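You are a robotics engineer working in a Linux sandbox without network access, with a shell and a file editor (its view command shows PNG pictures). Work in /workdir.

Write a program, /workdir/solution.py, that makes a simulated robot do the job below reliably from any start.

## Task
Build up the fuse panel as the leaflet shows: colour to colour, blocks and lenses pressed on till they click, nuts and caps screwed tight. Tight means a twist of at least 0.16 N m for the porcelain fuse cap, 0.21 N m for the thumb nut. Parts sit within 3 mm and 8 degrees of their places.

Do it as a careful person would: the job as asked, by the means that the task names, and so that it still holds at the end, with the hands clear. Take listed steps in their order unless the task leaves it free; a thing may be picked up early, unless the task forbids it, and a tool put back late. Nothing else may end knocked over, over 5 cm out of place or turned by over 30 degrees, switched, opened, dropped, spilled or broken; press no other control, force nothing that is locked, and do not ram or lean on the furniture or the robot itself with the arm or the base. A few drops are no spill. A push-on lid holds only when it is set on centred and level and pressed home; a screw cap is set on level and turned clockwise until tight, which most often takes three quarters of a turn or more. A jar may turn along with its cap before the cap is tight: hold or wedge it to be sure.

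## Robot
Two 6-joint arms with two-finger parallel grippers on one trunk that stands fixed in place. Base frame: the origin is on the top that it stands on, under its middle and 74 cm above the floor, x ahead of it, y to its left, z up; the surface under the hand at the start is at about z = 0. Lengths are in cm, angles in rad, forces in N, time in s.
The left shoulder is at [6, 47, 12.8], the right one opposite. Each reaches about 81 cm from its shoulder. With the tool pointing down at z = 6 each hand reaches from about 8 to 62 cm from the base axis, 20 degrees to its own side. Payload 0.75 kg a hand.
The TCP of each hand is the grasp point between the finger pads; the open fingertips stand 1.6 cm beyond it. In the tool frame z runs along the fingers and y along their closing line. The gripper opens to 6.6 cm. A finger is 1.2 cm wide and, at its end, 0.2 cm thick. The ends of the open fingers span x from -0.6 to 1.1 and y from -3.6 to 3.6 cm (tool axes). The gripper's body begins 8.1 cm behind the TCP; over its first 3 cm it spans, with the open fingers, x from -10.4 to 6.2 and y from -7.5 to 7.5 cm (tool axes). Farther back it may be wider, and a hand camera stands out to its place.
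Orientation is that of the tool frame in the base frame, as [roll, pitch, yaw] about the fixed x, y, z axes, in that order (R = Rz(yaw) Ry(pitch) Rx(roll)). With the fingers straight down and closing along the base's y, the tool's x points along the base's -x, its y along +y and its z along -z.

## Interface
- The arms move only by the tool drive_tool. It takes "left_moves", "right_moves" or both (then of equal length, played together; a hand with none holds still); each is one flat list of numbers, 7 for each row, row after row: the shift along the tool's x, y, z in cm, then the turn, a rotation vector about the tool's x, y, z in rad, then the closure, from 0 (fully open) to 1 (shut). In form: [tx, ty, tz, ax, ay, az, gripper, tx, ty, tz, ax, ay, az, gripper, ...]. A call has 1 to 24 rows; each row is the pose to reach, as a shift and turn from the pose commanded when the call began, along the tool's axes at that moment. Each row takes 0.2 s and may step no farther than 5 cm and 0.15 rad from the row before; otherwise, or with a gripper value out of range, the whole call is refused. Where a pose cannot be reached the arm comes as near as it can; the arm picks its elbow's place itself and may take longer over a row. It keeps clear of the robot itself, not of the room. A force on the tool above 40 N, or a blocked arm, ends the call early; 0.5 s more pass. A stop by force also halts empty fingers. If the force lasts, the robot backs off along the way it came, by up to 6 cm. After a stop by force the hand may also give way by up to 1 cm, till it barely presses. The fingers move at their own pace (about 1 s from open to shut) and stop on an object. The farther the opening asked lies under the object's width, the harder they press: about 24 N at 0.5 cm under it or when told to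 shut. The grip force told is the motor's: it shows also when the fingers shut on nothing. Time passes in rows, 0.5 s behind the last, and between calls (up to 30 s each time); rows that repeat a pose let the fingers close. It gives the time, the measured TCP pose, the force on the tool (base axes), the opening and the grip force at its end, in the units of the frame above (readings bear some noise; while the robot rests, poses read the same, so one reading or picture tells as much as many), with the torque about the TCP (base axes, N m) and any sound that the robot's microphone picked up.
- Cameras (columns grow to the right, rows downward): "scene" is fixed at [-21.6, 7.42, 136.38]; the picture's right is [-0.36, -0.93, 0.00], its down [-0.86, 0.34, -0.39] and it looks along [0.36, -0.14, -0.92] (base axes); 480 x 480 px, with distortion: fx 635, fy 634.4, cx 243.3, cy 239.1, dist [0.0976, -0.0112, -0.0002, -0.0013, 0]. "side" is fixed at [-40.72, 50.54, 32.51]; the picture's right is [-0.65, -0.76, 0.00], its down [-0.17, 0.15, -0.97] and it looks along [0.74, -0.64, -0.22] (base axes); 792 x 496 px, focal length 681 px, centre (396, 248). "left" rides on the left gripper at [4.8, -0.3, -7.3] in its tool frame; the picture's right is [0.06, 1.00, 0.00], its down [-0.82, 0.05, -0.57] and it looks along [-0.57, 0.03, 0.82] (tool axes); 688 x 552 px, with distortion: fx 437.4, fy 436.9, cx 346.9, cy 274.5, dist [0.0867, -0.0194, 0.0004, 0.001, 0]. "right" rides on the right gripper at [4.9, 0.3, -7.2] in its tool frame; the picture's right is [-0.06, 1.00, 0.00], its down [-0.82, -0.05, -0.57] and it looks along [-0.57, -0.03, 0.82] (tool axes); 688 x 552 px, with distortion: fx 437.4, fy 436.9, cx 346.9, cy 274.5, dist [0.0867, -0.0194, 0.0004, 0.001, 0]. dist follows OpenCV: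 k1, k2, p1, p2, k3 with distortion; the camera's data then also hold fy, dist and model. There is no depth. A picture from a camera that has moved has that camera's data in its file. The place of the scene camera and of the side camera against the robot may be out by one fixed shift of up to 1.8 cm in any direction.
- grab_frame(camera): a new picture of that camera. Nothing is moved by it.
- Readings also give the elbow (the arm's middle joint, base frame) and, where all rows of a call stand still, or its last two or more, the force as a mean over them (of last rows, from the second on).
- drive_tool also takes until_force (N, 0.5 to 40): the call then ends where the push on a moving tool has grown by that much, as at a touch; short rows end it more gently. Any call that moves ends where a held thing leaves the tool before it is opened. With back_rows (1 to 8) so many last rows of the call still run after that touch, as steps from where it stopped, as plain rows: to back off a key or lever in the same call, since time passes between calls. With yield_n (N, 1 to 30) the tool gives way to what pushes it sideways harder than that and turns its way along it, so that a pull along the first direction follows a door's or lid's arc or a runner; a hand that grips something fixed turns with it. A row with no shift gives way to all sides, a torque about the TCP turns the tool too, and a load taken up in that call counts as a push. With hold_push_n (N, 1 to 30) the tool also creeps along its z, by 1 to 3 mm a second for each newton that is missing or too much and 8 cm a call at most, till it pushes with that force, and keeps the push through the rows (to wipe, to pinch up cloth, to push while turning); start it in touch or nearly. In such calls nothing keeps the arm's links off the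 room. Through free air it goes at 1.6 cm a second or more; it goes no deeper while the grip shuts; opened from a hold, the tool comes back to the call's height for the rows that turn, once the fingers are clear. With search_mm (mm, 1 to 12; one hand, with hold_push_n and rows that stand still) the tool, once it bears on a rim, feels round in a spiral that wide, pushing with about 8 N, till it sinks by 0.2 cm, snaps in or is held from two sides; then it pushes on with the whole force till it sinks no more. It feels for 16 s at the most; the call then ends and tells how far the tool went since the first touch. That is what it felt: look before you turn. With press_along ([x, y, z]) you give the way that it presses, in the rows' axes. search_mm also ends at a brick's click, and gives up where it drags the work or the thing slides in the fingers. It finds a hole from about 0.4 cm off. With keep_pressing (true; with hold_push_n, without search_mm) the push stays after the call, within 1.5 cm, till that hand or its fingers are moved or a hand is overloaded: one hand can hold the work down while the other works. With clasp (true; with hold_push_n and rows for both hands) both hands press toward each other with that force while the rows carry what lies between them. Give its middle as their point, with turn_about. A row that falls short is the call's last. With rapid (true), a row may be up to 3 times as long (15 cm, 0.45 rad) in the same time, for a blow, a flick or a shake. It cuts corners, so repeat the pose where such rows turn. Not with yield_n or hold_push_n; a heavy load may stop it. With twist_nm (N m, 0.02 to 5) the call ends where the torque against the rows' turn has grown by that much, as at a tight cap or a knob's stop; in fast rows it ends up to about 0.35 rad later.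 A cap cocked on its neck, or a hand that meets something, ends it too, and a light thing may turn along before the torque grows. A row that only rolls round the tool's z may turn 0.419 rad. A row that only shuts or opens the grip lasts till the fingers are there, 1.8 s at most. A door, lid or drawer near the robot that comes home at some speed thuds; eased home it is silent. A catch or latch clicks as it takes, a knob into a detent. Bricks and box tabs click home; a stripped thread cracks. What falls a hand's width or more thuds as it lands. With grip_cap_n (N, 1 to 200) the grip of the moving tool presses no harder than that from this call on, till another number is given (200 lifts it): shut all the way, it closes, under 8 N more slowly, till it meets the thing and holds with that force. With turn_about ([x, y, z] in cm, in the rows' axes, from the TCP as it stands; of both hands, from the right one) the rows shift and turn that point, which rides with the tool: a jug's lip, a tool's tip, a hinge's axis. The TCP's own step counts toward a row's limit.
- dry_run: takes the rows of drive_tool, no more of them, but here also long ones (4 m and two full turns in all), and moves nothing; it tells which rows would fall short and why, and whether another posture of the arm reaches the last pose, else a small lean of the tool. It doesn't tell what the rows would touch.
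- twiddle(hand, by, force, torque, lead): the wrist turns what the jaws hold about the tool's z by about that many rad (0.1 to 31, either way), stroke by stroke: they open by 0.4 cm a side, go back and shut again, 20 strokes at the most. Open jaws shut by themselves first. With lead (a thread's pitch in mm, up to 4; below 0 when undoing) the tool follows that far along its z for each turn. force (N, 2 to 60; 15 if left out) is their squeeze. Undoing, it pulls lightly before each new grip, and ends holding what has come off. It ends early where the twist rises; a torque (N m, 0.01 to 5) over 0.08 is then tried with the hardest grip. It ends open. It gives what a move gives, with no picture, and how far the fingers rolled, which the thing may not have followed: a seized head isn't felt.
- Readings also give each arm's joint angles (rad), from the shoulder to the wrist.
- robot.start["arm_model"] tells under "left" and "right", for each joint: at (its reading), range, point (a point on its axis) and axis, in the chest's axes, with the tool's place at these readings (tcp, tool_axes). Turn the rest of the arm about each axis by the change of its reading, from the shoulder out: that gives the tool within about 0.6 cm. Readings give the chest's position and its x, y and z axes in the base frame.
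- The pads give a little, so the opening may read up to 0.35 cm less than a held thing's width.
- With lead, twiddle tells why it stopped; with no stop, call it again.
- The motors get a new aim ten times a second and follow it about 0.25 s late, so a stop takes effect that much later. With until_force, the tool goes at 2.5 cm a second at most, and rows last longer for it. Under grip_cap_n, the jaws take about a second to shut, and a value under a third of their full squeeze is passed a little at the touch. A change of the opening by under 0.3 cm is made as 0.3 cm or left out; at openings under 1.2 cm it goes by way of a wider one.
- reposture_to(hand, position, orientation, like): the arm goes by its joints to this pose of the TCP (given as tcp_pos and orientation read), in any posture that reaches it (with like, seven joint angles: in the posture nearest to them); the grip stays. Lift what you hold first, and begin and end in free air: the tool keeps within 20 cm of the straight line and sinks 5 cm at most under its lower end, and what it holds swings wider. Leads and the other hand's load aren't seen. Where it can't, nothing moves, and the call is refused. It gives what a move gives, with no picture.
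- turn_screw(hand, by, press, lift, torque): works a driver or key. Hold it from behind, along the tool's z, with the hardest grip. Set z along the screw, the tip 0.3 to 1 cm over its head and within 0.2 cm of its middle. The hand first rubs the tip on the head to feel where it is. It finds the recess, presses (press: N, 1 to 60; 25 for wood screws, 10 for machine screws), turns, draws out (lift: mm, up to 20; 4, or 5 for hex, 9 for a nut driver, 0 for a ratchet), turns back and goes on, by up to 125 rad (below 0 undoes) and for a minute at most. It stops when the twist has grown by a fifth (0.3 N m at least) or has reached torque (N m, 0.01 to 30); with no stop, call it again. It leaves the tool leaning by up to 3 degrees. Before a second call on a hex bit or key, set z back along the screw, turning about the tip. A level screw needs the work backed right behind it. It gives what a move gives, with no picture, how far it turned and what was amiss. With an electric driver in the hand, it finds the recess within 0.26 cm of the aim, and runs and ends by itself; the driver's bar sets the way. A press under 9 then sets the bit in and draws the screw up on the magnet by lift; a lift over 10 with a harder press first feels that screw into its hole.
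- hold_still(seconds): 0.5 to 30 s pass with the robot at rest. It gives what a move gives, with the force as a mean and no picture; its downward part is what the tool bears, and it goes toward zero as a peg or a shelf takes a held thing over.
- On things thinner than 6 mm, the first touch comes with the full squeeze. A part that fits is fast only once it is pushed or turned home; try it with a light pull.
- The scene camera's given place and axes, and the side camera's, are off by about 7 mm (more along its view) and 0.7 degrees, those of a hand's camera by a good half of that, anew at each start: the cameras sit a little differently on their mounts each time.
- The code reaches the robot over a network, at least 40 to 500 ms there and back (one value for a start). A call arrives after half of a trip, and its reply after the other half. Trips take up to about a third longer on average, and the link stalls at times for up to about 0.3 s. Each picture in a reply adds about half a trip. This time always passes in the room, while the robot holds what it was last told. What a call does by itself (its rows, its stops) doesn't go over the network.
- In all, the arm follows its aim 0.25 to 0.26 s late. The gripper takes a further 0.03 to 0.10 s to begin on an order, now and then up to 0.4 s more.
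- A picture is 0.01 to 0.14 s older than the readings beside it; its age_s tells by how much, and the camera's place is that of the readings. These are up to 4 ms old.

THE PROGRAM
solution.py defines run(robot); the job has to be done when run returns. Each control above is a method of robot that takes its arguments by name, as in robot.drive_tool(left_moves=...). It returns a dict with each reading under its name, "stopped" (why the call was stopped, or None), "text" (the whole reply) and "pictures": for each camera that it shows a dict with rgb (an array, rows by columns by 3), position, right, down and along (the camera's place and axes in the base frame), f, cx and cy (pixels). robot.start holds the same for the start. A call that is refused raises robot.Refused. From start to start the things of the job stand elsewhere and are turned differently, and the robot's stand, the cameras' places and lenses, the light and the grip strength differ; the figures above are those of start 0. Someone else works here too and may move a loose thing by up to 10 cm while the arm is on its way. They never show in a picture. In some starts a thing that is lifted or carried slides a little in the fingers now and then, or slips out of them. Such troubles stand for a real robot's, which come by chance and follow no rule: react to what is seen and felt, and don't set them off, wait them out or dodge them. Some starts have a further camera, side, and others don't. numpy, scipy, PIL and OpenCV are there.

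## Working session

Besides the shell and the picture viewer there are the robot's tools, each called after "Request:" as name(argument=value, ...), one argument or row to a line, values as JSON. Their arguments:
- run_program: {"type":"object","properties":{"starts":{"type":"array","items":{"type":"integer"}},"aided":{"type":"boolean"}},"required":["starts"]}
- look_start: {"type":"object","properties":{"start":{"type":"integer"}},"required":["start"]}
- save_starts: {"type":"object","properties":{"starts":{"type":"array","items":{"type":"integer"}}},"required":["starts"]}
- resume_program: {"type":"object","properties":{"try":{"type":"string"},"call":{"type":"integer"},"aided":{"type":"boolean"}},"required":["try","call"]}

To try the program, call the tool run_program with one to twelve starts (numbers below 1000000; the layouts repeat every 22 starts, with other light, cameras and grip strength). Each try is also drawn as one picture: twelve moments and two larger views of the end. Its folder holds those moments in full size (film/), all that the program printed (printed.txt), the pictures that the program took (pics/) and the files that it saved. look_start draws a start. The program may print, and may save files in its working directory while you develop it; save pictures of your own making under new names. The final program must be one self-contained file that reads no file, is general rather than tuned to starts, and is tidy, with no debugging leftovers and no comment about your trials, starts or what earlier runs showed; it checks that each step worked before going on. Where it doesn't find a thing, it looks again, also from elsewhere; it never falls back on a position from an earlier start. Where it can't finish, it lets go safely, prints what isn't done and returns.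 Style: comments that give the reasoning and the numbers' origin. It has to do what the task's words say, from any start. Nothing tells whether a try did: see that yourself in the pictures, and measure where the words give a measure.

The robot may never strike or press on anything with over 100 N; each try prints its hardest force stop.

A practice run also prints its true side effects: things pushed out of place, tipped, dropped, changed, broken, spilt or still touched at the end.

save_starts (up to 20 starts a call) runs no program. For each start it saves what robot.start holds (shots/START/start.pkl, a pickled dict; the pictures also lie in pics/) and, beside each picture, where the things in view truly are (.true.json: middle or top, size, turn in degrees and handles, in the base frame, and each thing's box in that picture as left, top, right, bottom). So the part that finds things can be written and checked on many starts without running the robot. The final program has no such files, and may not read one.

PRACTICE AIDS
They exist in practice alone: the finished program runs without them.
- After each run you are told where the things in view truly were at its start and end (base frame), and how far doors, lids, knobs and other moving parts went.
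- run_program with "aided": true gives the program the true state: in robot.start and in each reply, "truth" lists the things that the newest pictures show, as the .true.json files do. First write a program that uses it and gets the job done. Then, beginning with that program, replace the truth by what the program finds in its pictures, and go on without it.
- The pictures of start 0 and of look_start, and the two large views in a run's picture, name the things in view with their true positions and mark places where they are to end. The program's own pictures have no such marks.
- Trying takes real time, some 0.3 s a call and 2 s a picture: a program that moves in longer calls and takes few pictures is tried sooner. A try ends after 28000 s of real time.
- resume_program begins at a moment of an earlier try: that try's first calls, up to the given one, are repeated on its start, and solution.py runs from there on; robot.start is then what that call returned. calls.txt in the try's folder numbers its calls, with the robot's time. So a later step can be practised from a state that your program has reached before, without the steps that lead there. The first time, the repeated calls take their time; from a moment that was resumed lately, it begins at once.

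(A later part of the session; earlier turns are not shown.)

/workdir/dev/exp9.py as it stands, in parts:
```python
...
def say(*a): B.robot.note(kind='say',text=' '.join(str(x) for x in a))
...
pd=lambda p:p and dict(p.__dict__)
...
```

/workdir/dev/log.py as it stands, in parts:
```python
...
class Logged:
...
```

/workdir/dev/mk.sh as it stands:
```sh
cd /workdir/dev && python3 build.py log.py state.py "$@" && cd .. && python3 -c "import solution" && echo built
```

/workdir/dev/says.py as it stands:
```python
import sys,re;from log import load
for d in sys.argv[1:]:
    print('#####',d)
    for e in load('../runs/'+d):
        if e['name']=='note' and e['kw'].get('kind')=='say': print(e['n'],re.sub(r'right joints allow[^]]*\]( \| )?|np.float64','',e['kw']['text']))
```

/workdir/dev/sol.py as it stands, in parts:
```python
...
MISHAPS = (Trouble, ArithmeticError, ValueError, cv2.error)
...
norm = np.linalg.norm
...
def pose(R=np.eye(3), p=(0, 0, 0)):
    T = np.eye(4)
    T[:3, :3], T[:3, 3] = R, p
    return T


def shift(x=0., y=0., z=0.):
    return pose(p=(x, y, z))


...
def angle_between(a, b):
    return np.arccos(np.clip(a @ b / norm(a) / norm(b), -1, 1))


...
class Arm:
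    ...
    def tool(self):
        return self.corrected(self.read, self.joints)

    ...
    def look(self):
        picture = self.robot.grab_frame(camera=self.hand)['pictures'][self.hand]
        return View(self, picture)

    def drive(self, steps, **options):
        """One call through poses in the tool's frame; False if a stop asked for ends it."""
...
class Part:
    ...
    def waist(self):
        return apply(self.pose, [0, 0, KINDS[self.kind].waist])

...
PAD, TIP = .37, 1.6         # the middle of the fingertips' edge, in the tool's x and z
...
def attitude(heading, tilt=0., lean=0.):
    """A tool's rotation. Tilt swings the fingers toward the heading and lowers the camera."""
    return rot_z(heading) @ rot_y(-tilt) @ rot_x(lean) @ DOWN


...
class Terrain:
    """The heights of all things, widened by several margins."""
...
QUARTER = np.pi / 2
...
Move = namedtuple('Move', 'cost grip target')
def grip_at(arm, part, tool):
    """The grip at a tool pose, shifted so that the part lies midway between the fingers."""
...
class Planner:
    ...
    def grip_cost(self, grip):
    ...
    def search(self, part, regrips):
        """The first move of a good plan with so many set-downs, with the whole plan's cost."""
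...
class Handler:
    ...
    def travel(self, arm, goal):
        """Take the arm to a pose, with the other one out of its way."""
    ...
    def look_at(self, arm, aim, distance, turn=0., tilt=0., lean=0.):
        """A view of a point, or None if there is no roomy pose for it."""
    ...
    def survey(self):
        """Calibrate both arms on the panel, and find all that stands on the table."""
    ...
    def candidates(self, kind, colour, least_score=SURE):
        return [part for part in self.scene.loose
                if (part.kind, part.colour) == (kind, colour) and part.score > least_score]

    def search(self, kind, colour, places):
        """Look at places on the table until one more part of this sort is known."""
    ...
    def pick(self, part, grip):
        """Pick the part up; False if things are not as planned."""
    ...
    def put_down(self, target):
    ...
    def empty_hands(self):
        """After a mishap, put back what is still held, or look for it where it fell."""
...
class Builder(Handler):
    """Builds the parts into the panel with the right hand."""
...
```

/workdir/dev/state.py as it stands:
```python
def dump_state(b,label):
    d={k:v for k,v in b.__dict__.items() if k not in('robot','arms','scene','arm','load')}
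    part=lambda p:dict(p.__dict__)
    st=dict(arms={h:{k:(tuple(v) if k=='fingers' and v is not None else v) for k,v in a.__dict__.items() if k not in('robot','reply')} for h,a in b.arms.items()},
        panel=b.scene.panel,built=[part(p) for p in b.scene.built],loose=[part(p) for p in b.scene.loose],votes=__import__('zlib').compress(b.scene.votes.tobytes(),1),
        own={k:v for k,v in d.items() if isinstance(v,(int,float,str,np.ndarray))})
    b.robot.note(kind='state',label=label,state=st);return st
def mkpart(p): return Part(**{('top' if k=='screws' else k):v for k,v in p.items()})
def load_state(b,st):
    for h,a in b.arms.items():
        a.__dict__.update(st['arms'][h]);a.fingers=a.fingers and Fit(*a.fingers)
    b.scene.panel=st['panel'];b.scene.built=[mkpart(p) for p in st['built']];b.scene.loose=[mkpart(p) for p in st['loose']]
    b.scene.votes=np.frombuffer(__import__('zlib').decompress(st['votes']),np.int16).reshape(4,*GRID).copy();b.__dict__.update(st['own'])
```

```bash
cd /workdir; sed -n 2p runs/022_start97/printed.txt | tr '}' '\n' | grep -i "nut\|cap\|lens"; cd dev; for r in 012_start1 012_start3 014_start12 011_start6; do echo $r; python3 says.py $r | grep "stroke" | head -8 | cut -c1-220; done
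```

```text
, {'name': 'thumb nut', 'centre': [31.0, -21.8, 5.2], 'size': [3.0, 3.0, 1.5], 'yaw': -107.0, 'tilt': 0, 'foot_top_z': [4.4, 5.9]
, {'name': 'thumb nut', 'centre': [9.8, -18.3, 5.2], 'size': [3.0, 3.0, 1.5], 'yaw': 90.0, 'tilt': 180, 'foot_top_z': [4.4, 5.9]
, {'name': 'lamp lens', 'centre': [47.0, -44.1, 1.1], 'size': [2.1, 2.1, 2.1], 'yaw': 12.0, 'tilt': 0, 'foot_top_z': [0.0, 2.1]
, {'name': 'lamp lens', 'centre': [18.1, -53.7, 1.1], 'size': [2.1, 2.1, 2.1], 'yaw': 10.0, 'tilt': 0, 'foot_top_z': [0.0, 2.1]
, {'name': 'lamp lens', 'centre': [23.7, -48.3, 1.1], 'size': [2.1, 2.1, 2.1], 'yaw': 71.0, 'tilt': 0, 'foot_top_z': [0.0, 2.1]
, {'name': 'porcelain fuse cap', 'centre': [12.6, -1.6, 2.1], 'size': [4.2, 4.2, 5.8], 'yaw': 128.0, 'tilt': 90, 'foot_top_z': [0.0, 4.2]
012_start1
012_start3
014_start12
011_start6Traceback (most recent call last):
  File "/workdir/dev/says.py", line 4, in <module>
    for e in load('../runs/'+d):
             ~~~~^^^^^^^^^^^^^^
  File "/workdir/dev/log.py", line 19, in load
    with open(d+'/log.pkl','rb') as f:
         ~~~~^^^^^^^^^^^^^^^^^^^
FileNotFoundError: [Errno 2] No such file or directory: '../runs/012_start1/log.pkl'
Traceback (most recent call last):
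  File "/workdir/dev/says.py", line 4, in <module>
    for e in load('../runs/'+d):
             ~~~~^^^^^^^^^^^^^^
  File "/workdir/dev/log.py", line 19, in load
    with open(d+'/log.pkl','rb') as f:
         ~~~~^^^^^^^^^^^^^^^^^^^
FileNotFoundError: [Errno 2] No such file or directory: '../runs/012_start3/log.pkl'
Traceback (most recent call last):
  File "/workdir/dev/says.py", line 4, in <module>
    for e in load('../runs/'+d):
             ~~~~^^^^^^^^^^^^^^
  File "/workdir/dev/log.py", line 19, in load
    with open(d+'/log.pkl','rb') as f:
         ~~~~^^^^^^^^^^^^^^^^^^^
FileNotFoundError: [Errno 2] No such file or directory: '../runs/014_start12/log.pkl'
Traceback (most recent call last):
  File "/workdir/dev/says.py", line 4, in <module>
    for e in load('../runs/'+d):
             ~~~~^^^^^^^^^^^^^^
  File "/workdir/dev/log.py", line 19, in load
    with open(d+'/log.pkl','rb') as f:
         ~~~~^^^^^^^^^^^^^^^^^^^
FileNotFoundError: [Errno 2] No such file or directory: '../runs/011_start6/log.pkl'
```

```bash
cd /workdir; grep -n grab_frame runs/020_start97/calls.txt | awk '$1+0>380 && $1+0<760' | cut -c1-40 | tr '\n' ';'; sed -n 495,541p runs/020_start97/calls.txt | awk '{printf "%s:%s%s ", $1,$2,($4=="grab_frame"?"G":"")}'; cat dev/y3.py
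```

```text
387:387 745.1 s grab_frame;389:389 749.2 s grab_frame;394:394 757.3 s grab_frame;397:397 766.3 s grab_frame;499:499 1061.4 s grab_frame;502:502 1069.5 s grab_frame;511:511 1084.8 s grab_frame;513:513 1088.6 s grab_frame;515:515 1092.0 s grab_frame;517:517 1096.0 s grab_frame;519:519 1101.5 s grab_frame;521:521 1106.4 s grab_frame;527:527 1115.8 s grab_frame;531:531 1129.3 s grab_frame;699:699 1680.6 s grab_frame;701:701 1685.8 s grab_frame;703:703 1689.7 s grab_frame;705:705 1693.7 s grab_frame;495:1055.7 496:1057.1 497:1059.3 498:1061.1 499:1061.4G 500:1066.5 501:1069.3 502:1069.5G 503:1072.3 504:1074.3 505:1075.7 506:1077.0 507:1078.9 508:1079.9 509:1082.8 510:1084.5 511:1084.8G 512:1088.3 513:1088.6G 514:1091.8 515:1092.0G 516:1095.7 517:1096.0G 518:1101.2 519:1101.5G 520:1106.1 521:1106.4G 522:1109.0 523:1110.9 524:1112.3 525:1113.7 526:1115.5 527:1115.8G 528:1121.0 529:1125.8 530:1129.0 531:1129.3G 532:1131.8 533:1133.2 534:1135.0 535:1139.9 536:1144.7 537:1147.1 538:1148.9 539:1150.1 540:1154.9 541:1159.7 import cv2,sys,glob,numpy as np
def frames(d):
    calls=[int(l.split()[0]) for l in open(d+'/calls.txt') if 'grab_frame' in l]
    fs=sorted((f for f in glob.glob(d+'/pics/*.png') if '/000_' not in f),key=lambda f:int(f.split('/')[-1].split('_')[0]))
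    print(len(calls),len(fs));return dict(zip(calls,fs))
if __name__=='__main__':
    d=sys.argv[1];ims=[];F=frames(d)
    for n in sys.argv[3:]:
        f=F[int(n)];im=cv2.imread(f);cv2.putText(im,n+' '+f.split('/')[-1][:-4],(5,25),0,.8,(0,255,255),2);ims.append(cv2.resize(im,None,fx=.6,fy=.6,interpolation=cv2.INTER_AREA))
    while len(ims)%4: ims.append(0*ims[0])
    cv2.imwrite('../v/'+sys.argv[2],np.vstack([np.hstack(ims[i:i+4]) for i in range(0,len(ims),4)]))
```

```bash
cd /workdir/dev; python3 y3.py ../keep/020_start97 y3.png 502 511 513 515 517 519 521 527 531 699 701 703
```

```text
131 131
```

View /workdir/v/y3.png

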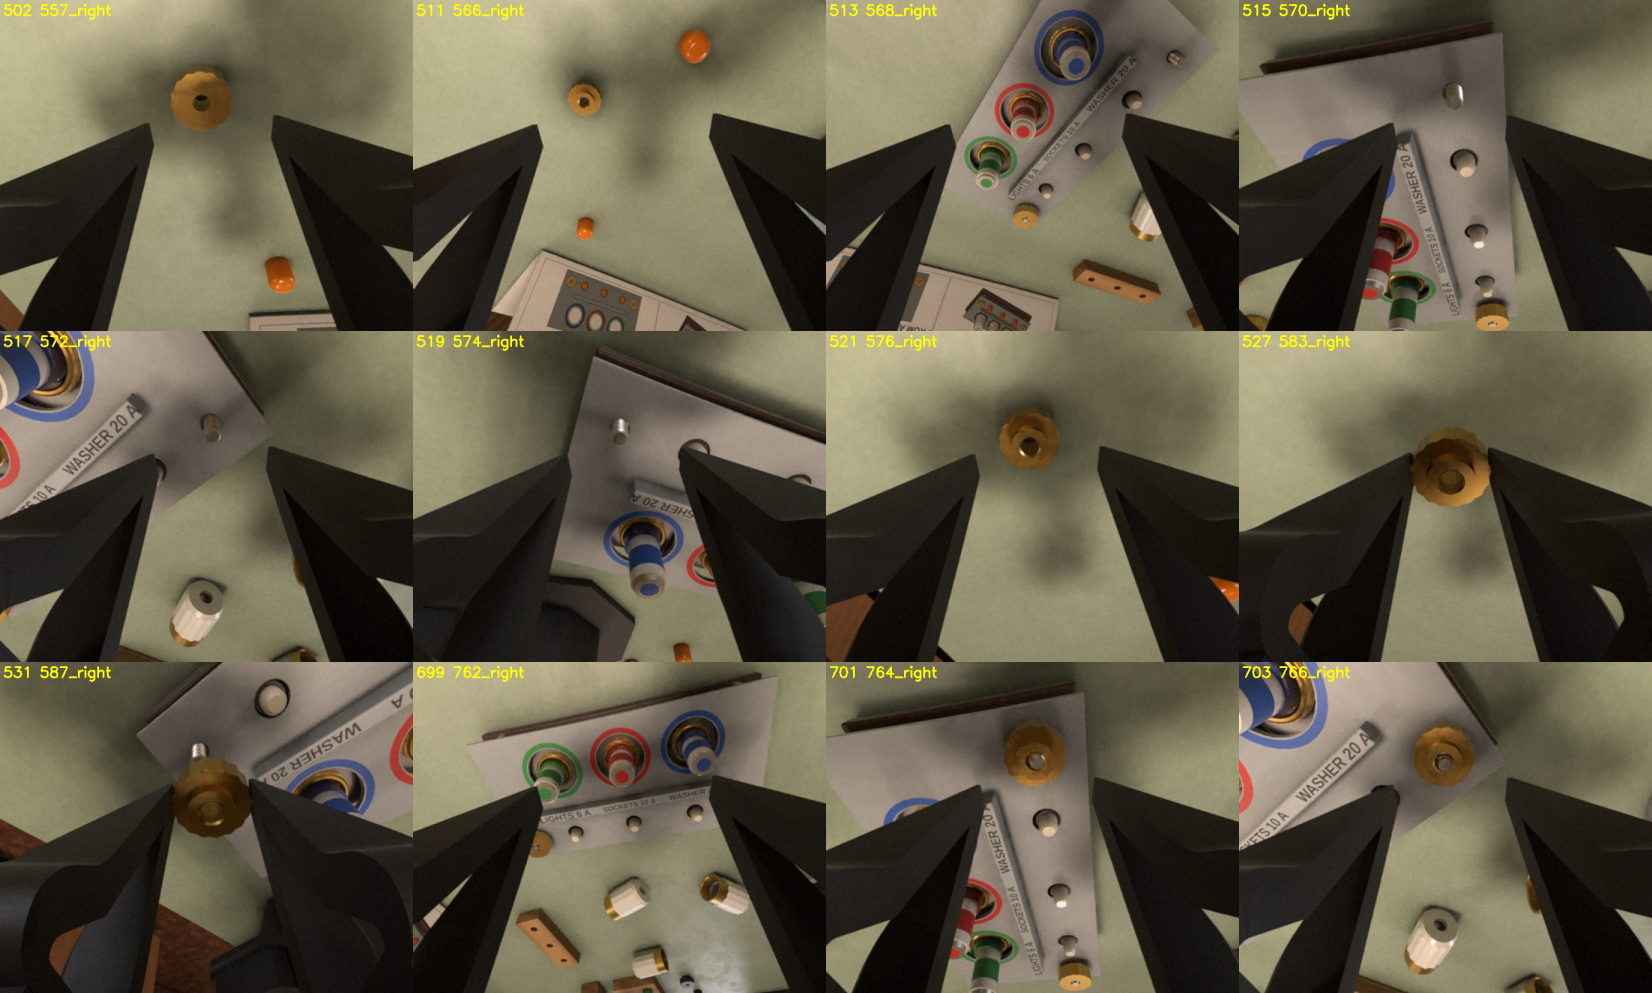

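```bash
cd /workdir/dev; cat says.py; cat m4.py | head -60; for d in $(ls ../runs/*/log.pkl | cut -d/ -f3); do python3 says.py $d 2>/dev/null | awk -v d=$d '/@@/{j=$0} /TROUBLE/{print d, substr(j,1,44), "|", substr($0,1,190)}'; done
```

```text
import sys,re;from log import load
for d in sys.argv[1:]:
    print('#####',d)
    for e in load('../runs/'+d):
        if e['name']=='note' and e['kw'].get('kind')=='say': print(e['n'],re.sub(r'right joints allow[^]]*\]( \| )?|np.float64','',e['kw']['text']))
from rp import *
def at(d,call):
    L=load('../runs/'+d);b=Builder(Fake(L))
    e=[e for e in L if e['name']=='note' and e['kw'].get('kind')=='state' and e['n']<=call][-1]
    load_state(b,e['kw']['state'])
    r=[x for x in L if x['n']<=e['n'] and 'left_width' in x['r']][-1]['r']
    for a in b.arms.values(): a.take(r)
    return b,L
def show(b,T,name='t.png',extra=[]):
    h=np.maximum(T.known,0);u=b.scene.unknown_heights()
    im=np.dstack([np.clip(h*25,0,255),np.clip(h*12,0,255),np.clip(u*25,0,255)]).astype(np.uint8)
    for p in extra: im[cells(p)]=(0,255,0)
    cv2.imwrite('../v/'+name,cv2.resize(im[::-1,::-1],None,fx=1.6,fy=1.6,interpolation=cv2.INTER_NEAREST))
if __name__=='__main__':
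    b,L=at('012_start9',900)
    print([(str(p),p.waist,p.pose[:3,2],round(p.score,2)) for p in b.scene.loose],b.scene.panel[:3,3],yaw_of(b.scene.panel))
    p=b.candidates('cap','white')[0];P=Planner(b.scene,b.arms,p);show(b,P.terrain,extra=[p.points])
    print(P.picks(p))
    for arm,heading,turn in product((P.left,P.right),closing_headings(p),(0,QUARTER,-QUARTER)):
        turning = rot(-turn * attitude(heading)[:, 1])
        if turn and (turning @ p.pose[:3, 2])[2] < p.pose[2, 2] + .5: continue
        for tilt in (-np.sign(turn) * np.radians([35, 45, 55]) if turn else np.radians([0, 20, -20, 35, -35])):
            R=attitude(heading,tilt);tool=pose(R,p.waist-R@[PAD,0,TIP-.8]);q=inverse(arm.shoulder,tool)
            f,bd=arm_points(arm,q,6.) if q is not None else (None,None)
            print(arm.hand,round(np.degrees(heading)),round(turn,1),round(np.degrees(tilt)),q,q is not None and ('%.2f %.2f %.2f'%(arm.leeway(q).min(),sunk(f,P.terrain.close),sunk(bd,P.terrain.near))))
008_start0 94 @@ job ('block', 'blue') call 94 t 196.6 | 107 TROUBLE the right arm cannot reach that far ['run', 'build', 'fetch', 'put_down', 'slide']
008_start0 94 @@ job ('block', 'blue') call 94 t 196.6 | 108 TROUBLE the right arm cannot reach that far ['run', 'build', 'empty_hands', 'put_down', 'travel', 'route']
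008_start0 94 @@ job ('block', 'blue') call 94 t 196.6 | 109 TROUBLE the right arm cannot reach that far ['run', 'build', 'empty_hands', 'put_down', 'travel', 'route']
008_start0 94 @@ job ('block', 'blue') call 94 t 196.6 | 110 TROUBLE the right arm cannot reach that far ['run', 'build', 'empty_hands', 'put_down', 'travel', 'route']
008_start0 94 @@ job ('block', 'blue') call 94 t 196.6 | 111 TROUBLE the right arm cannot reach that far ['<module>', 'run', 'empty_hands', 'put_down', 'travel', 'route']
008_start1 152 @@ job ('block', 'green') call 152 t 331 | 178 TROUBLE the right arm cannot reach that far ['run', 'build', 'fetch', 'put_down', 'slide']
008_start1 152 @@ job ('block', 'green') call 152 t 331 | 179 TROUBLE the right arm cannot reach that far ['run', 'build', 'empty_hands', 'put_down', 'travel', 'route']
008_start1 152 @@ job ('block', 'green') call 152 t 331 | 180 TROUBLE the right arm cannot reach that far ['run', 'build', 'empty_hands', 'put_down', 'travel', 'route']
008_start1 152 @@ job ('block', 'green') call 152 t 331 | 181 TROUBLE the right arm cannot reach that far ['run', 'build', 'empty_hands', 'put_down', 'travel', 'route']
008_start1 152 @@ job ('block', 'green') call 152 t 331 | 182 TROUBLE the right arm cannot reach that far ['<module>', 'run', 'empty_hands', 'put_down', 'travel', 'route']
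008_start12 139 @@ job ('block', 'green') call 139 t 304 | 152 TROUBLE the right arm cannot reach that far ['run', 'build', 'fetch', 'put_down', 'slide']
008_start12 139 @@ job ('block', 'green') call 139 t 304 | 153 TROUBLE the right arm cannot reach that far ['run', 'build', 'empty_hands', 'put_down', 'travel', 'route']
008_start12 139 @@ job ('block', 'green') call 139 t 304 | 154 TROUBLE the right arm cannot reach that far ['run', 'build', 'empty_hands', 'put_down', 'travel', 'route']
008_start12 139 @@ job ('block', 'green') call 139 t 304 | 155 TROUBLE the right arm cannot reach that far ['run', 'build', 'empty_hands', 'put_down', 'travel', 'route']
008_start12 139 @@ job ('block', 'green') call 139 t 304 | 156 TROUBLE the right arm cannot reach that far ['<module>', 'run', 'empty_hands', 'put_down', 'travel', 'route']
008_start6 94 @@ job ('block', 'blue') call 94 t 218.7 | 104 TROUBLE the right arm cannot reach that far ['run', 'build', 'fetch', 'put_down', 'slide']
008_start6 94 @@ job ('block', 'blue') call 94 t 218.7 | 105 TROUBLE the right arm cannot reach that far ['run', 'build', 'empty_hands', 'put_down', 'travel', 'route']
008_start6 94 @@ job ('block', 'blue') call 94 t 218.7 | 106 TROUBLE the right arm cannot reach that far ['run', 'build', 'empty_hands', 'put_down', 'travel', 'route']
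008_start6 94 @@ job ('block', 'blue') call 94 t 218.7 | 107 TROUBLE the right arm cannot reach that far ['run', 'build', 'empty_hands', 'put_down', 'travel', 'route']
008_start6 94 @@ job ('block', 'blue') call 94 t 218.7 | 108 TROUBLE the right arm cannot reach that far ['<module>', 'run', 'empty_hands', 'put_down', 'travel', 'route']
009_start3 1 @@ install ('nut', 'brass') call 1 t 956.0 | 146 TROUBLE the right arm stopped: stopped in row 2 (right hand): the held thing left the tool; the commanded pose is now the measured one ['run', 'install', 'screw', 'tighten', 'drive']
011_start9 618 @@ job ('cap', 'white') call 618 t 1237. | 658 TROUBLE the white cap could not be picked up ['_run_module_as_main', '_run_code', '<module>', 'run', 'build', 'fetch']
011_start9 618 @@ job ('cap', 'white') call 618 t 1237. | 700 TROUBLE the white cap could not be picked up ['_run_module_as_main', '_run_code', '<module>', 'run', 'build', 'fetch']
011_start9 618 @@ job ('cap', 'white') call 618 t 1237. | 742 TROUBLE the white cap could not be picked up ['_run_module_as_main', '_run_code', '<module>', 'run', 'build', 'fetch']
011_start9 618 @@ job ('cap', 'white') call 618 t 1237. | 784 TROUBLE the white cap could not be picked up ['_run_module_as_main', '_run_code', '<module>', 'run', 'build', 'fetch']
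012_start2 282 @@ job ('ring', 'blue') call 282 t 509.0 | 288 TROUBLE something is in the way of the left hand ['run', 'build', 'fetch', 'pick', 'approach']
014_start9 387 @@ install ('cover', 'grey') call 387 t  | 390 TROUBLE the panel is not where it was ['build', 'install', 'insert', 'take_aim']
014_start9 551 @@ install ('nut', 'brass') call 551 t 1 | 816 TROUBLE the nut does not get tight ['install', 'fasten', 'screw']
016_start11 130 @@ install ('block', 'blue') call 130 t  | 136 TROUBLE staged ['build', 'build', 'install', 'insert']
016_start11 233 @@ install ('ring', 'green') call 233 t  | 239 TROUBLE staged ['build', 'build', 'install', 'insert']
016_start11 321 @@ install ('ring', 'red') call 321 t 57 | 327 TROUBLE staged ['build', 'build', 'install', 'insert']
016_start11 475 @@ install ('cartridge', 'red') call 475 | 481 TROUBLE staged ['build', 'build', 'install', 'insert']
016_start11 475 @@ install ('cartridge', 'red') call 475 | 523 TROUBLE the red cartridge could not be taken off the panel ['run', 'build', 'build', 'salvage']
016_start11 475 @@ install ('cartridge', 'red') call 475 | 551 TROUBLE the red cartridge could not be taken off the panel ['run', 'build', 'build', 'salvage']
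016_start11 475 @@ install ('cartridge', 'red') call 475 | 579 TROUBLE the red cartridge could not be taken off the panel ['run', 'build', 'build', 'salvage']
016_start11 589 @@ install ('cover', 'grey') call 589 t  | 595 TROUBLE staged ['build', 'build', 'install', 'insert']
016_start11 640 @@ install ('nut', 'brass') call 640 t 1 | 647 TROUBLE staged ['build', 'build', 'install', 'insert']
016_start11 812 @@ install ('lens', 'orange') call 812 t | 818 TROUBLE staged ['build', 'build', 'install', 'insert']
017_start46 316 @@ job ('cartridge', 'green') call 316 t | 323 TROUBLE the right hand does not get to its part ['build', 'fetch', 'pick', 'approach']
017_start58 842 @@ job ('cap', 'white') call 842 t 2057. | 873 TROUBLE something is in the way of the left hand ['build', 'fetch', 'pick', 'approach']
017_start58 989 @@ job ('cap', 'white') call 989 t 2475. | 999 TROUBLE something is in the way of the left hand ['build', 'fetch', 'pick', 'approach']
017_start63 457 @@ job ('nut', 'brass') call 457 t 845.5 | 464 TROUBLE the right hand does not get to its part ['build', 'fetch', 'pick', 'approach']
017_start63 457 @@ job ('nut', 'brass') call 457 t 845.5 | 481 TROUBLE the right hand does not get to its part ['build', 'fetch', 'pick', 'approach']
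017_start63 647 @@ job ('nut', 'brass') call 647 t 1269. | 655 TROUBLE the right hand does not get to its part ['build', 'fetch', 'pick', 'approach']
018_start80 122 @@ install ('block', 'blue') call 122 t  | 148 TROUBLE the blue block is not home in its place ['_run_module_as_main', '_run_code', '<module>', 'run', 'build']
018_start80 122 @@ install ('block', 'blue') call 122 t  | 173 TROUBLE the blue block is not home in its place ['_run_module_as_main', '_run_code', '<module>', 'run', 'build']
018_start80 122 @@ install ('block', 'blue') call 122 t  | 202 TROUBLE the blue block is not home in its place ['_run_module_as_main', '_run_code', '<module>', 'run', 'build']
018_start80 122 @@ install ('block', 'blue') call 122 t  | 231 TROUBLE the blue block is not home in its place ['_run_module_as_main', '_run_code', '<module>', 'run', 'build']
018_start81 158 @@ job ('block', 'green') call 158 t 325 | 188 TROUBLE a part slipped out of the right hand ['slide', 'follow', 'drive']
018_start81 1051 @@ job ('cap', 'white') call 1051 t 231 | 1081 TROUBLE a part slipped out of the left hand ['slide', 'follow', 'drive']
018_start83 773 @@ install ('lens', 'orange') call 773 t | 796 TROUBLE the orange lens is not home in its place ['_run_module_as_main', '_run_code', '<module>', 'run', 'build']
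018_start85 450 @@ job ('nut', 'brass') call 450 t 924.7 | 460 TROUBLE the right hand does not get to its part ['build', 'fetch', 'pick', 'approach']
018_start85 593 @@ job ('nut', 'brass') call 593 t 1289. | 620 TROUBLE a part slipped out of the right hand ['put_down', 'travel', 'follow', 'drive']
019_start80  | 0 TROUBLE test ['_run_code', '<module>', 'run', 'build', 'once']
019_start80  | 27 TROUBLE the blue block is not home in its place ['_run_module_as_main', '_run_code', '<module>', 'run', 'build']
021_start93 442 @@ install ('cover', 'grey') call 442 t  | 444 TROUBLE the panel is not where it was ['build', 'install', 'insert', 'take_aim']
021_start93 468 @@ install ('cover', 'grey') call 468 t  | 470 TROUBLE the panel is not where it was ['build', 'install', 'insert', 'take_aim']
021_start93 494 @@ install ('cover', 'grey') call 494 t  | 496 TROUBLE the panel is not where it was ['build', 'install', 'insert', 'take_aim']
021_start93 520 @@ install ('cover', 'grey') call 520 t  | 522 TROUBLE the panel is not where it was ['build', 'install', 'insert', 'take_aim']
021_start93 546 @@ install ('cover', 'grey') call 546 t  | 548 TROUBLE the panel is not where it was ['build', 'install', 'insert', 'take_aim']
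021_start93 572 @@ install ('cover', 'grey') call 572 t  | 574 TROUBLE the panel is not where it was ['build', 'install', 'insert', 'take_aim']
021_start93 599 @@ install ('cover', 'grey') call 599 t  | 601 TROUBLE the panel is not where it was ['build', 'install', 'insert', 'take_aim']
```

```bash
cd /workdir/dev; cat rp.py | head -70; cat > t21.py <<'EOF'
def true_parts(kind):
    r=max((a.reply for a in B.arms.values()),key=lambda r:r['clock'])
    return [t for t in r.get('truth') or [] if kind in t['name']]
def flip(part):
    global turns_to_upright
    old,oldb=turns_to_upright,Planner.to_build
    turns_to_upright=lambda R:round(angle_between(R[:3,2],-Z)/QUARTER)
    Planner.to_build=lambda s,p:Move(0,None,None) if p.pose[2,2]<-.9 else None
    try:
        for _ in range(4):
            n=turns_to_upright(part.pose)
            if n==0: return part
            move=Planner(B.scene,B.arms,part).search(part,n)
            say(' flip',part,n,move and move.cost)
            if move is None: return None
            if not B.pick(part,move.grip): return None
            B.put_down(move.target)
            if n==1: return move.target
            c=[p for p in B.candidates(part.kind,part.colour) if norm(p.waist-move.target.waist)<3]
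            say(' now',[(p.waist,p.pose[:3,2],p.score) for p in c],[(t['centre'],t['tilt']) for t in true_parts(part.kind)])
            if not c: return None
            part=c[0]
    finally: turns_to_upright,Planner.to_build=old,oldb
def shots(part):
    rng=np.random.default_rng(1)
    def note(how,arm):
        arm.drive([np.eye(4)])
        B.robot.note(kind='shot',how=how,part=pd(part),truth=true_parts(part.kind))
    for arm in B.arms.values():
        for d in (26,34):
            if B.look_at(arm,part.waist,d,rng.uniform(-1,1)): note('far',arm)
    P=Planner(B.scene,B.arms,None);P.terrain=Terrain(B.scene,without=min(B.scene.loose,key=lambda p:norm(p.waist-part.waist)))
    k=0
    for _ in range(300):
        arm=B.arms['right' if rng.random()<.7 else 'left'];R=attitude(rng.uniform(0,6.3),[0,0,.75,-.75][k%4])
        grip=grip_at(arm,part,pose(R,part.waist-R@[PAD,0,TIP-.3]))
        if P.grip_cost(grip)<3:
            arm.opening=grip.opening;B.travel(arm,grip.tool@shift(z=-grip.back));arm.look();note('near',arm);k+=1
            if k==8: break
def run(robot):
    global B
    robot=Logged(robot)
    try:
        B=Builder(robot);B.survey();dump_state(B,'survey')
        for kind,colour,n in (('nut','brass',2),('cap','white',1),('cartridge','red',1)):
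            for part in sorted(B.candidates(kind,colour),key=lambda p:norm(p.waist[:2]-[33,-30]))[:n]:
                try:
                    part=min(B.candidates(kind,colour),key=lambda p:norm(p.waist-part.waist))
                    done=flip(part)
                    print(kind,done and done.waist,[(t['centre'],t['tilt']) for t in true_parts(kind)])
                    if done: shots(done)
                except MISHAPS as e: print(kind,e);B.empty_hands()
    except Exception: print(traceback.format_exc()[-900:])
EOF
sh mk.sh exp9.py t21.py
```

```text
from data import *
import pickle,zlib
exec(open('state.py').read())
class Lazy:
    def __init__(s,arm,e,reply,note): s.arm,s.e,s.reply,s.note,s.n=arm,e,reply,note,e['n']
    def view(s):
        s.arm.take(s.reply);c=dict(s.e['r']['pictures'][s.arm.hand]);c['rgb']=rgb(c);v=View(s.arm,c);v.n=s.n;v.note=s.note;v.truth=s.e['r'].get('truth');return v
def rerun(d,base=None):
    L=load('../runs/'+d);b=Handler(Fake(L));V=[];note={};reply=L[0]['r']
    states=[e['kw']['state'] for e in (load('../runs/'+base) if base else L) if e['name']=='note' and e['kw'].get('kind')=='state']
    if states: load_state(b,states[0])
    for e in L[1:]:
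        if 'left_width' in e['r']: reply=e['r']
        if e['name']=='note' and e['kw'].get('kind')!='say': note=e['kw']
        if e['name']=='grab_frame': V.append(Lazy(b.arms[e['kw']['camera']],e,reply,note));note={}
    return L,b,V,states
def held_overlay(v,held,half=2.6,out=260,**kw):
    return overlay(v,in_air(held.model),v.tool@held.pose,apply(v.tool@held.pose,[0,0,KINDS[held.kind].height/2]),half,out,**kw)
def recal(b,d):
    c,P=pickle.load(open(f'/tmp/cal_{d}.pkl','rb'))
    for h,a in b.arms.items(): a.offset,a.flex,a.mount=c[h]
    b.scene.panel=P
def noted(d,kind,base=None):
    """(view, note) for notes that follow their picture"""
    L,b,V,S=rerun(d,base);byn={lz.n:lz for lz in V};last=None
    for e in L:
        if e['name']=='grab_frame': last=byn[e['n']]
        if e['name']=='note' and e['kw'].get('kind')==kind: yield last,e['kw'],b
built
```

Request:
run_program(
  starts=[97,1,4,9,12,17],
  aided=true,
)

```text
start 97: the program ran to its end; ended at 510 s after 238 calls; force stops 0; side effects: none; picture: runs/023_start97/film.png
truly, at the start (base frame, cm): fuse panel middle [19.7, -24.3, 3.0], turned 171.0 degrees; cover plate middle [44.5, -25.2, 0.9], turned -90.0 degrees; green gauge ring middle [54.8, 2.3, 0.9], turned 172.0 degrees; green fuse cartridge middle [9.4, -11.5, 2.4], turned -176.0 degrees; red gauge ring middle [36.8, -0.3, 0.9], turned -44.0 degrees; red fuse cartridge middle [19.7, 6.9, 2.4], turned 85.0 degrees; blue gauge ring middle [36.2, -6.5, 0.9], turned 116.0 degrees; blue fuse cartridge middle [25.5, 2.2, 2.4], turned 38.0 degrees; blue terminal block middle [45.4, -54.8, 0.8], turned -88.0 degrees; green terminal block middle [20.7, -38.8, 0.8], turned 164.0 degrees; thumb nut middle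 [40.0, -44.1, 0.8], turned 125.0 degrees; thumb nut middle [31.6, -49.3, 0.8], turned 101.0 degrees; lamp lens middle [47.0, -44.1, 1.1], turned 12.0 degrees; lamp lens middle [18.1, -53.7, 1.1], turned 10.0 degrees; lamp lens middle [23.7, -48.3, 1.1], turned 71.0 degrees; porcelain fuse cap middle [12.6, -1.6, 2.1], turned 128.0 degrees
truly, at the end (base frame, cm): 
nut None [([40.0, -44.1, 0.8], 0), ([31.6, -49.3, 0.8], 0)]
nut [ 32.5  -50.     0.65] [([40.0, -44.1, 0.8], 0), ([32.6, -49.8, 0.8], 180)]
cap None [([12.6, -1.6, 2.1], 90)]
cartridge [17.5  7.5  1.6] []

start 1: the program ran to its end; ended at 809 s after 360 calls; force stops 0; side effects: none; picture: runs/023_start1/film.png
truly, at the start (base frame, cm): fuse panel middle [14.9, -18.2, 3.0], turned 168.0 degrees; cover plate middle [42.7, -14.5, 0.9], turned -97.0 degrees; green gauge ring middle [11.4, -1.8, 0.9], turned 113.0 degrees; green fuse cartridge middle [6.9, 6.1, 2.4], turned 37.0 degrees; red gauge ring middle [22.2, 10.5, 0.9], turned -142.0 degrees; red fuse cartridge middle [14.4, 25.4, 2.4], turned 61.0 degrees; blue gauge ring middle [37.1, 13.2, 0.9], turned -171.0 degrees; blue fuse cartridge middle [37.4, 4.8, 2.4], turned 146.0 degrees; blue terminal block middle [52.1, -42.2, 0.8], turned 157.0 degrees; green terminal block middle [43.0, -34.2, 0.8], turned -142.0 degrees; thumb nut middle [30.9, -3.1, 0.8], turned 170.0 degrees; thumb nut middle [26.7, -44.7, 0.8], turned 105.0 degrees; lamp lens middle [31.5, -53.9, 1.1], turned -55.0 degrees; lamp lens middle [49.7, -32.9, 1.1], turned 27.0 degrees; lamp lens middle [29.5, -38.7, 1.1], turned 117.0 degrees; porcelain fuse cap middle [30.0, 19.2, 2.1], turned -175.0 degrees
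truly, at the end (base frame, cm): 
nut [ 37.5  -45.     0.65] []
nut [ 35.   -32.5    0.65] []
cap [27.5 -2.5  2.2] []
cartridge [17.5  2.5  1.6] []

start 4: the program ran to its end; ended at 374 s after 202 calls; force stops 0; side effects: none; picture: runs/023_start4/film.png
truly, at the start (base frame, cm): fuse panel middle [15.3, -22.6, 3.0], turned 177.0 degrees; cover plate middle [44.5, -20.0, 0.9], turned -90.0 degrees; green gauge ring middle [29.4, 0.6, 0.9], turned -25.0 degrees; green fuse cartridge middle [26.0, -5.8, 2.4], turned -162.0 degrees; red gauge ring middle [52.0, 13.2, 0.9], turned -108.0 degrees; red fuse cartridge middle [48.2, 6.9, 2.4], turned -91.0 degrees; blue gauge ring middle [31.0, -11.3, 0.9], turned 172.0 degrees; blue fuse cartridge middle [20.2, -0.9, 2.4], turned 19.0 degrees; blue terminal block middle [39.7, -44.1, 0.8], turned -102.0 degrees; green terminal block middle [33.3, -31.8, 0.8], turned -117.0 degrees; thumb nut middle [41.7, -49.0, 0.8], turned 93.0 degrees; thumb nut middle [22.8, -36.5, 0.8], turned -57.0 degrees; lamp lens middle [50.7, -38.1, 1.1], turned 178.0 degrees; lamp lens middle [10.2, -35.3, 1.1], turned -57.0 degrees; lamp lens middle [30.0, -50.8, 1.1], turned -41.0 degrees; porcelain fuse cap middle [36.0, 15.2, 2.1], turned 61.0 degrees
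truly, at the end (base frame, cm): 
nut [ 30.   -40.     0.65] [([41.7, -49.0, 0.8], 0), ([30.0, -40.2, 0.8], 180)]
nut [ 42.5  -55.     0.65] []
cap None []
cartridge None []

start 9: the program ran to its end; ended at 436 s after 197 calls; force stops 0; side effects: none; picture: runs/023_start9/film.png
truly, at the start (base frame, cm): fuse panel middle [19.7, -24.3, 3.0], turned 171.0 degrees; cover plate middle [44.5, -25.2, 0.9], turned -90.0 degrees; green gauge ring middle [54.8, 2.3, 0.9], turned 172.0 degrees; green fuse cartridge middle [9.4, -11.5, 2.4], turned -176.0 degrees; red gauge ring middle [36.8, -0.3, 0.9], turned -44.0 degrees; red fuse cartridge middle [19.7, 6.9, 2.4], turned 85.0 degrees; blue gauge ring middle [36.2, -6.5, 0.9], turned 116.0 degrees; blue fuse cartridge middle [25.5, 2.2, 2.4], turned 38.0 degrees; blue terminal block middle [45.4, -54.8, 0.8], turned -88.0 degrees; green terminal block middle [20.7, -38.8, 0.8], turned 164.0 degrees; thumb nut middle [40.0, -44.1, 0.8], turned 125.0 degrees; thumb nut middle [31.6, -49.3, 0.8], turned 101.0 degrees; lamp lens middle [47.0, -44.1, 1.1], turned 12.0 degrees; lamp lens middle [18.1, -53.7, 1.1], turned 10.0 degrees; lamp lens middle [23.7, -48.3, 1.1], turned 71.0 degrees; porcelain fuse cap middle [12.6, -1.6, 2.1], turned 128.0 degrees
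truly, at the end (base frame, cm): fuse panel middle [19.7, -24.3, 3.0], turned 171.0 degrees; cover plate middle [44.5, -25.2, 0.9], turned -90.0 degrees; green gauge ring middle [54.8, 2.3, 0.9], turned 172.0 degrees; green fuse cartridge middle [9.4, -11.5, 2.4], turned -176.0 degrees; red gauge ring middle [36.8, -0.3, 0.9], turned -44.0 degrees; red fuse cartridge middle [17.6, 7.2, 2.4], turned -179.0 degrees; blue gauge ring middle [36.2, -6.5, 0.9], turned 116.0 degrees; blue fuse cartridge middle [25.5, 2.2, 2.4], turned 38.0 degrees; blue terminal block middle [45.4, -54.8, 0.8], turned -88.0 degrees; green terminal block middle [20.7, -38.8, 0.8], turned 164.0 degrees; thumb nut middle [40.0, -44.1, 0.8], turned 125.0 degrees; thumb nut middle [31.6, -49.3, 0.8], turned 101.0 degrees; lamp lens middle [47.0, -44.1, 1.1], turned 12.0 degrees; lamp lens middle [18.1, -53.7, 1.1], turned 10.0 degrees; lamp lens middle [23.7, -48.3, 1.1], turned 71.0 degrees; porcelain fuse cap middle [12.6, -1.6, 2.1], turned 128.0 degrees
nut None [([40.0, -44.1, 0.8], 0), ([31.6, -49.3, 0.8], 0)]
nut None [([40.0, -44.1, 0.8], 0), ([31.6, -49.3, 0.8], 0)]
cap None [([12.6, -1.6, 2.1], 90)]
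cartridge [17.5  7.5  1.6] [([9.4, -11.5, 2.4], 0), ([17.6, 7.2, 2.4], 180), ([25.5, 2.2, 2.4], 0)]

start 12: the program ran to its end; ended at 583 s after 265 calls; force stops 0; side effects: none; picture: runs/023_start12/film.png
truly, at the start (base frame, cm): fuse panel middle [22.2, -27.2, 3.0], turned 6.0 degrees; cover plate middle [44.5, -15.0, 0.9], turned -90.0 degrees; green gauge ring middle [23.8, 12.0, 0.9], turned -111.0 degrees; green fuse cartridge middle [49.8, 15.9, 2.4], turned 137.0 degrees; red gauge ring middle [32.5, 6.6, 0.9], turned 143.0 degrees; red fuse cartridge middle [27.1, 27.0, 2.4], turned 4.0 degrees; blue gauge ring middle [35.6, 23.7, 0.9], turned -128.0 degrees; blue fuse cartridge middle [27.4, -2.7, 2.4], turned -175.0 degrees; blue terminal block middle [46.7, -41.9, 0.8], turned 148.0 degrees; green terminal block middle [35.1, -52.3, 0.8], turned -133.0 degrees; thumb nut middle [18.0, -39.2, 0.8], turned -19.0 degrees; thumb nut middle [26.8, -42.9, 0.8], turned -146.0 degrees; lamp lens middle [25.6, -14.6, 1.1], turned -88.0 degrees; lamp lens middle [49.6, -35.3, 1.1], turned -169.0 degrees; lamp lens middle [21.7, -44.6, 1.1], turned -38.0 degrees; porcelain fuse cap middle [49.8, 2.4, 2.1], turned -176.0 degrees
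truly, at the end (base frame, cm): 
trouble: a part slipped out of the right hand
nut a part slipped out of the right hand
nut [ 35.   -40.     0.65] [([35.4, -39.6, 0.8], 0), ([26.4, -35.9, 0.8], 0)]
cap None [([49.8, 2.4, 2.1], 90)]
cartridge [17.5  5.   1.6] []

start 17: the program ran to its end; ended at 541 s after 288 calls; force stops 0; side effects: none; picture: runs/023_start17/film.png
truly, at the start (base frame, cm): fuse panel middle [28.5, -13.7, 3.0], turned -91.0 degrees; cover plate middle [45.0, -15.0, 0.9], turned -91.0 degrees; green gauge ring middle [45.8, 23.6, 0.9], turned 176.0 degrees; green fuse cartridge middle [25.2, 7.9, 2.4], turned -94.0 degrees; red gauge ring middle [26.3, 25.3, 0.9], turned -75.0 degrees; red fuse cartridge middle [37.3, 6.6, 2.4], turned -28.0 degrees; blue gauge ring middle [30.4, 11.3, 0.9], turned 39.0 degrees; blue fuse cartridge middle [7.9, 14.8, 2.4], turned 110.0 degrees; blue terminal block middle [34.0, -37.7, 0.8], turned 57.0 degrees; green terminal block middle [35.5, -43.9, 0.8], turned -27.0 degrees; thumb nut middle [24.9, -34.1, 0.8], turned -118.0 degrees; thumb nut middle [4.0, -30.5, 0.8], turned 8.0 degrees; lamp lens middle [13.1, -27.6, 1.1], turned -15.0 degrees; lamp lens middle [48.4, -40.6, 1.1], turned -180.0 degrees; lamp lens middle [45.2, -44.7, 1.1], turned -36.0 degrees; porcelain fuse cap middle [15.6, -1.8, 2.1], turned 116.0 degrees
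truly, at the end (base frame, cm): 
nut [ 12.5  -17.5    0.65] [([13.1, -17.7, 0.8], 180), ([4.0, -30.5, 0.8], 0)]
nut [  2.5  -17.5    0.65] []
cap None []
cartridge [ 10.  -10.    1.6] []
```

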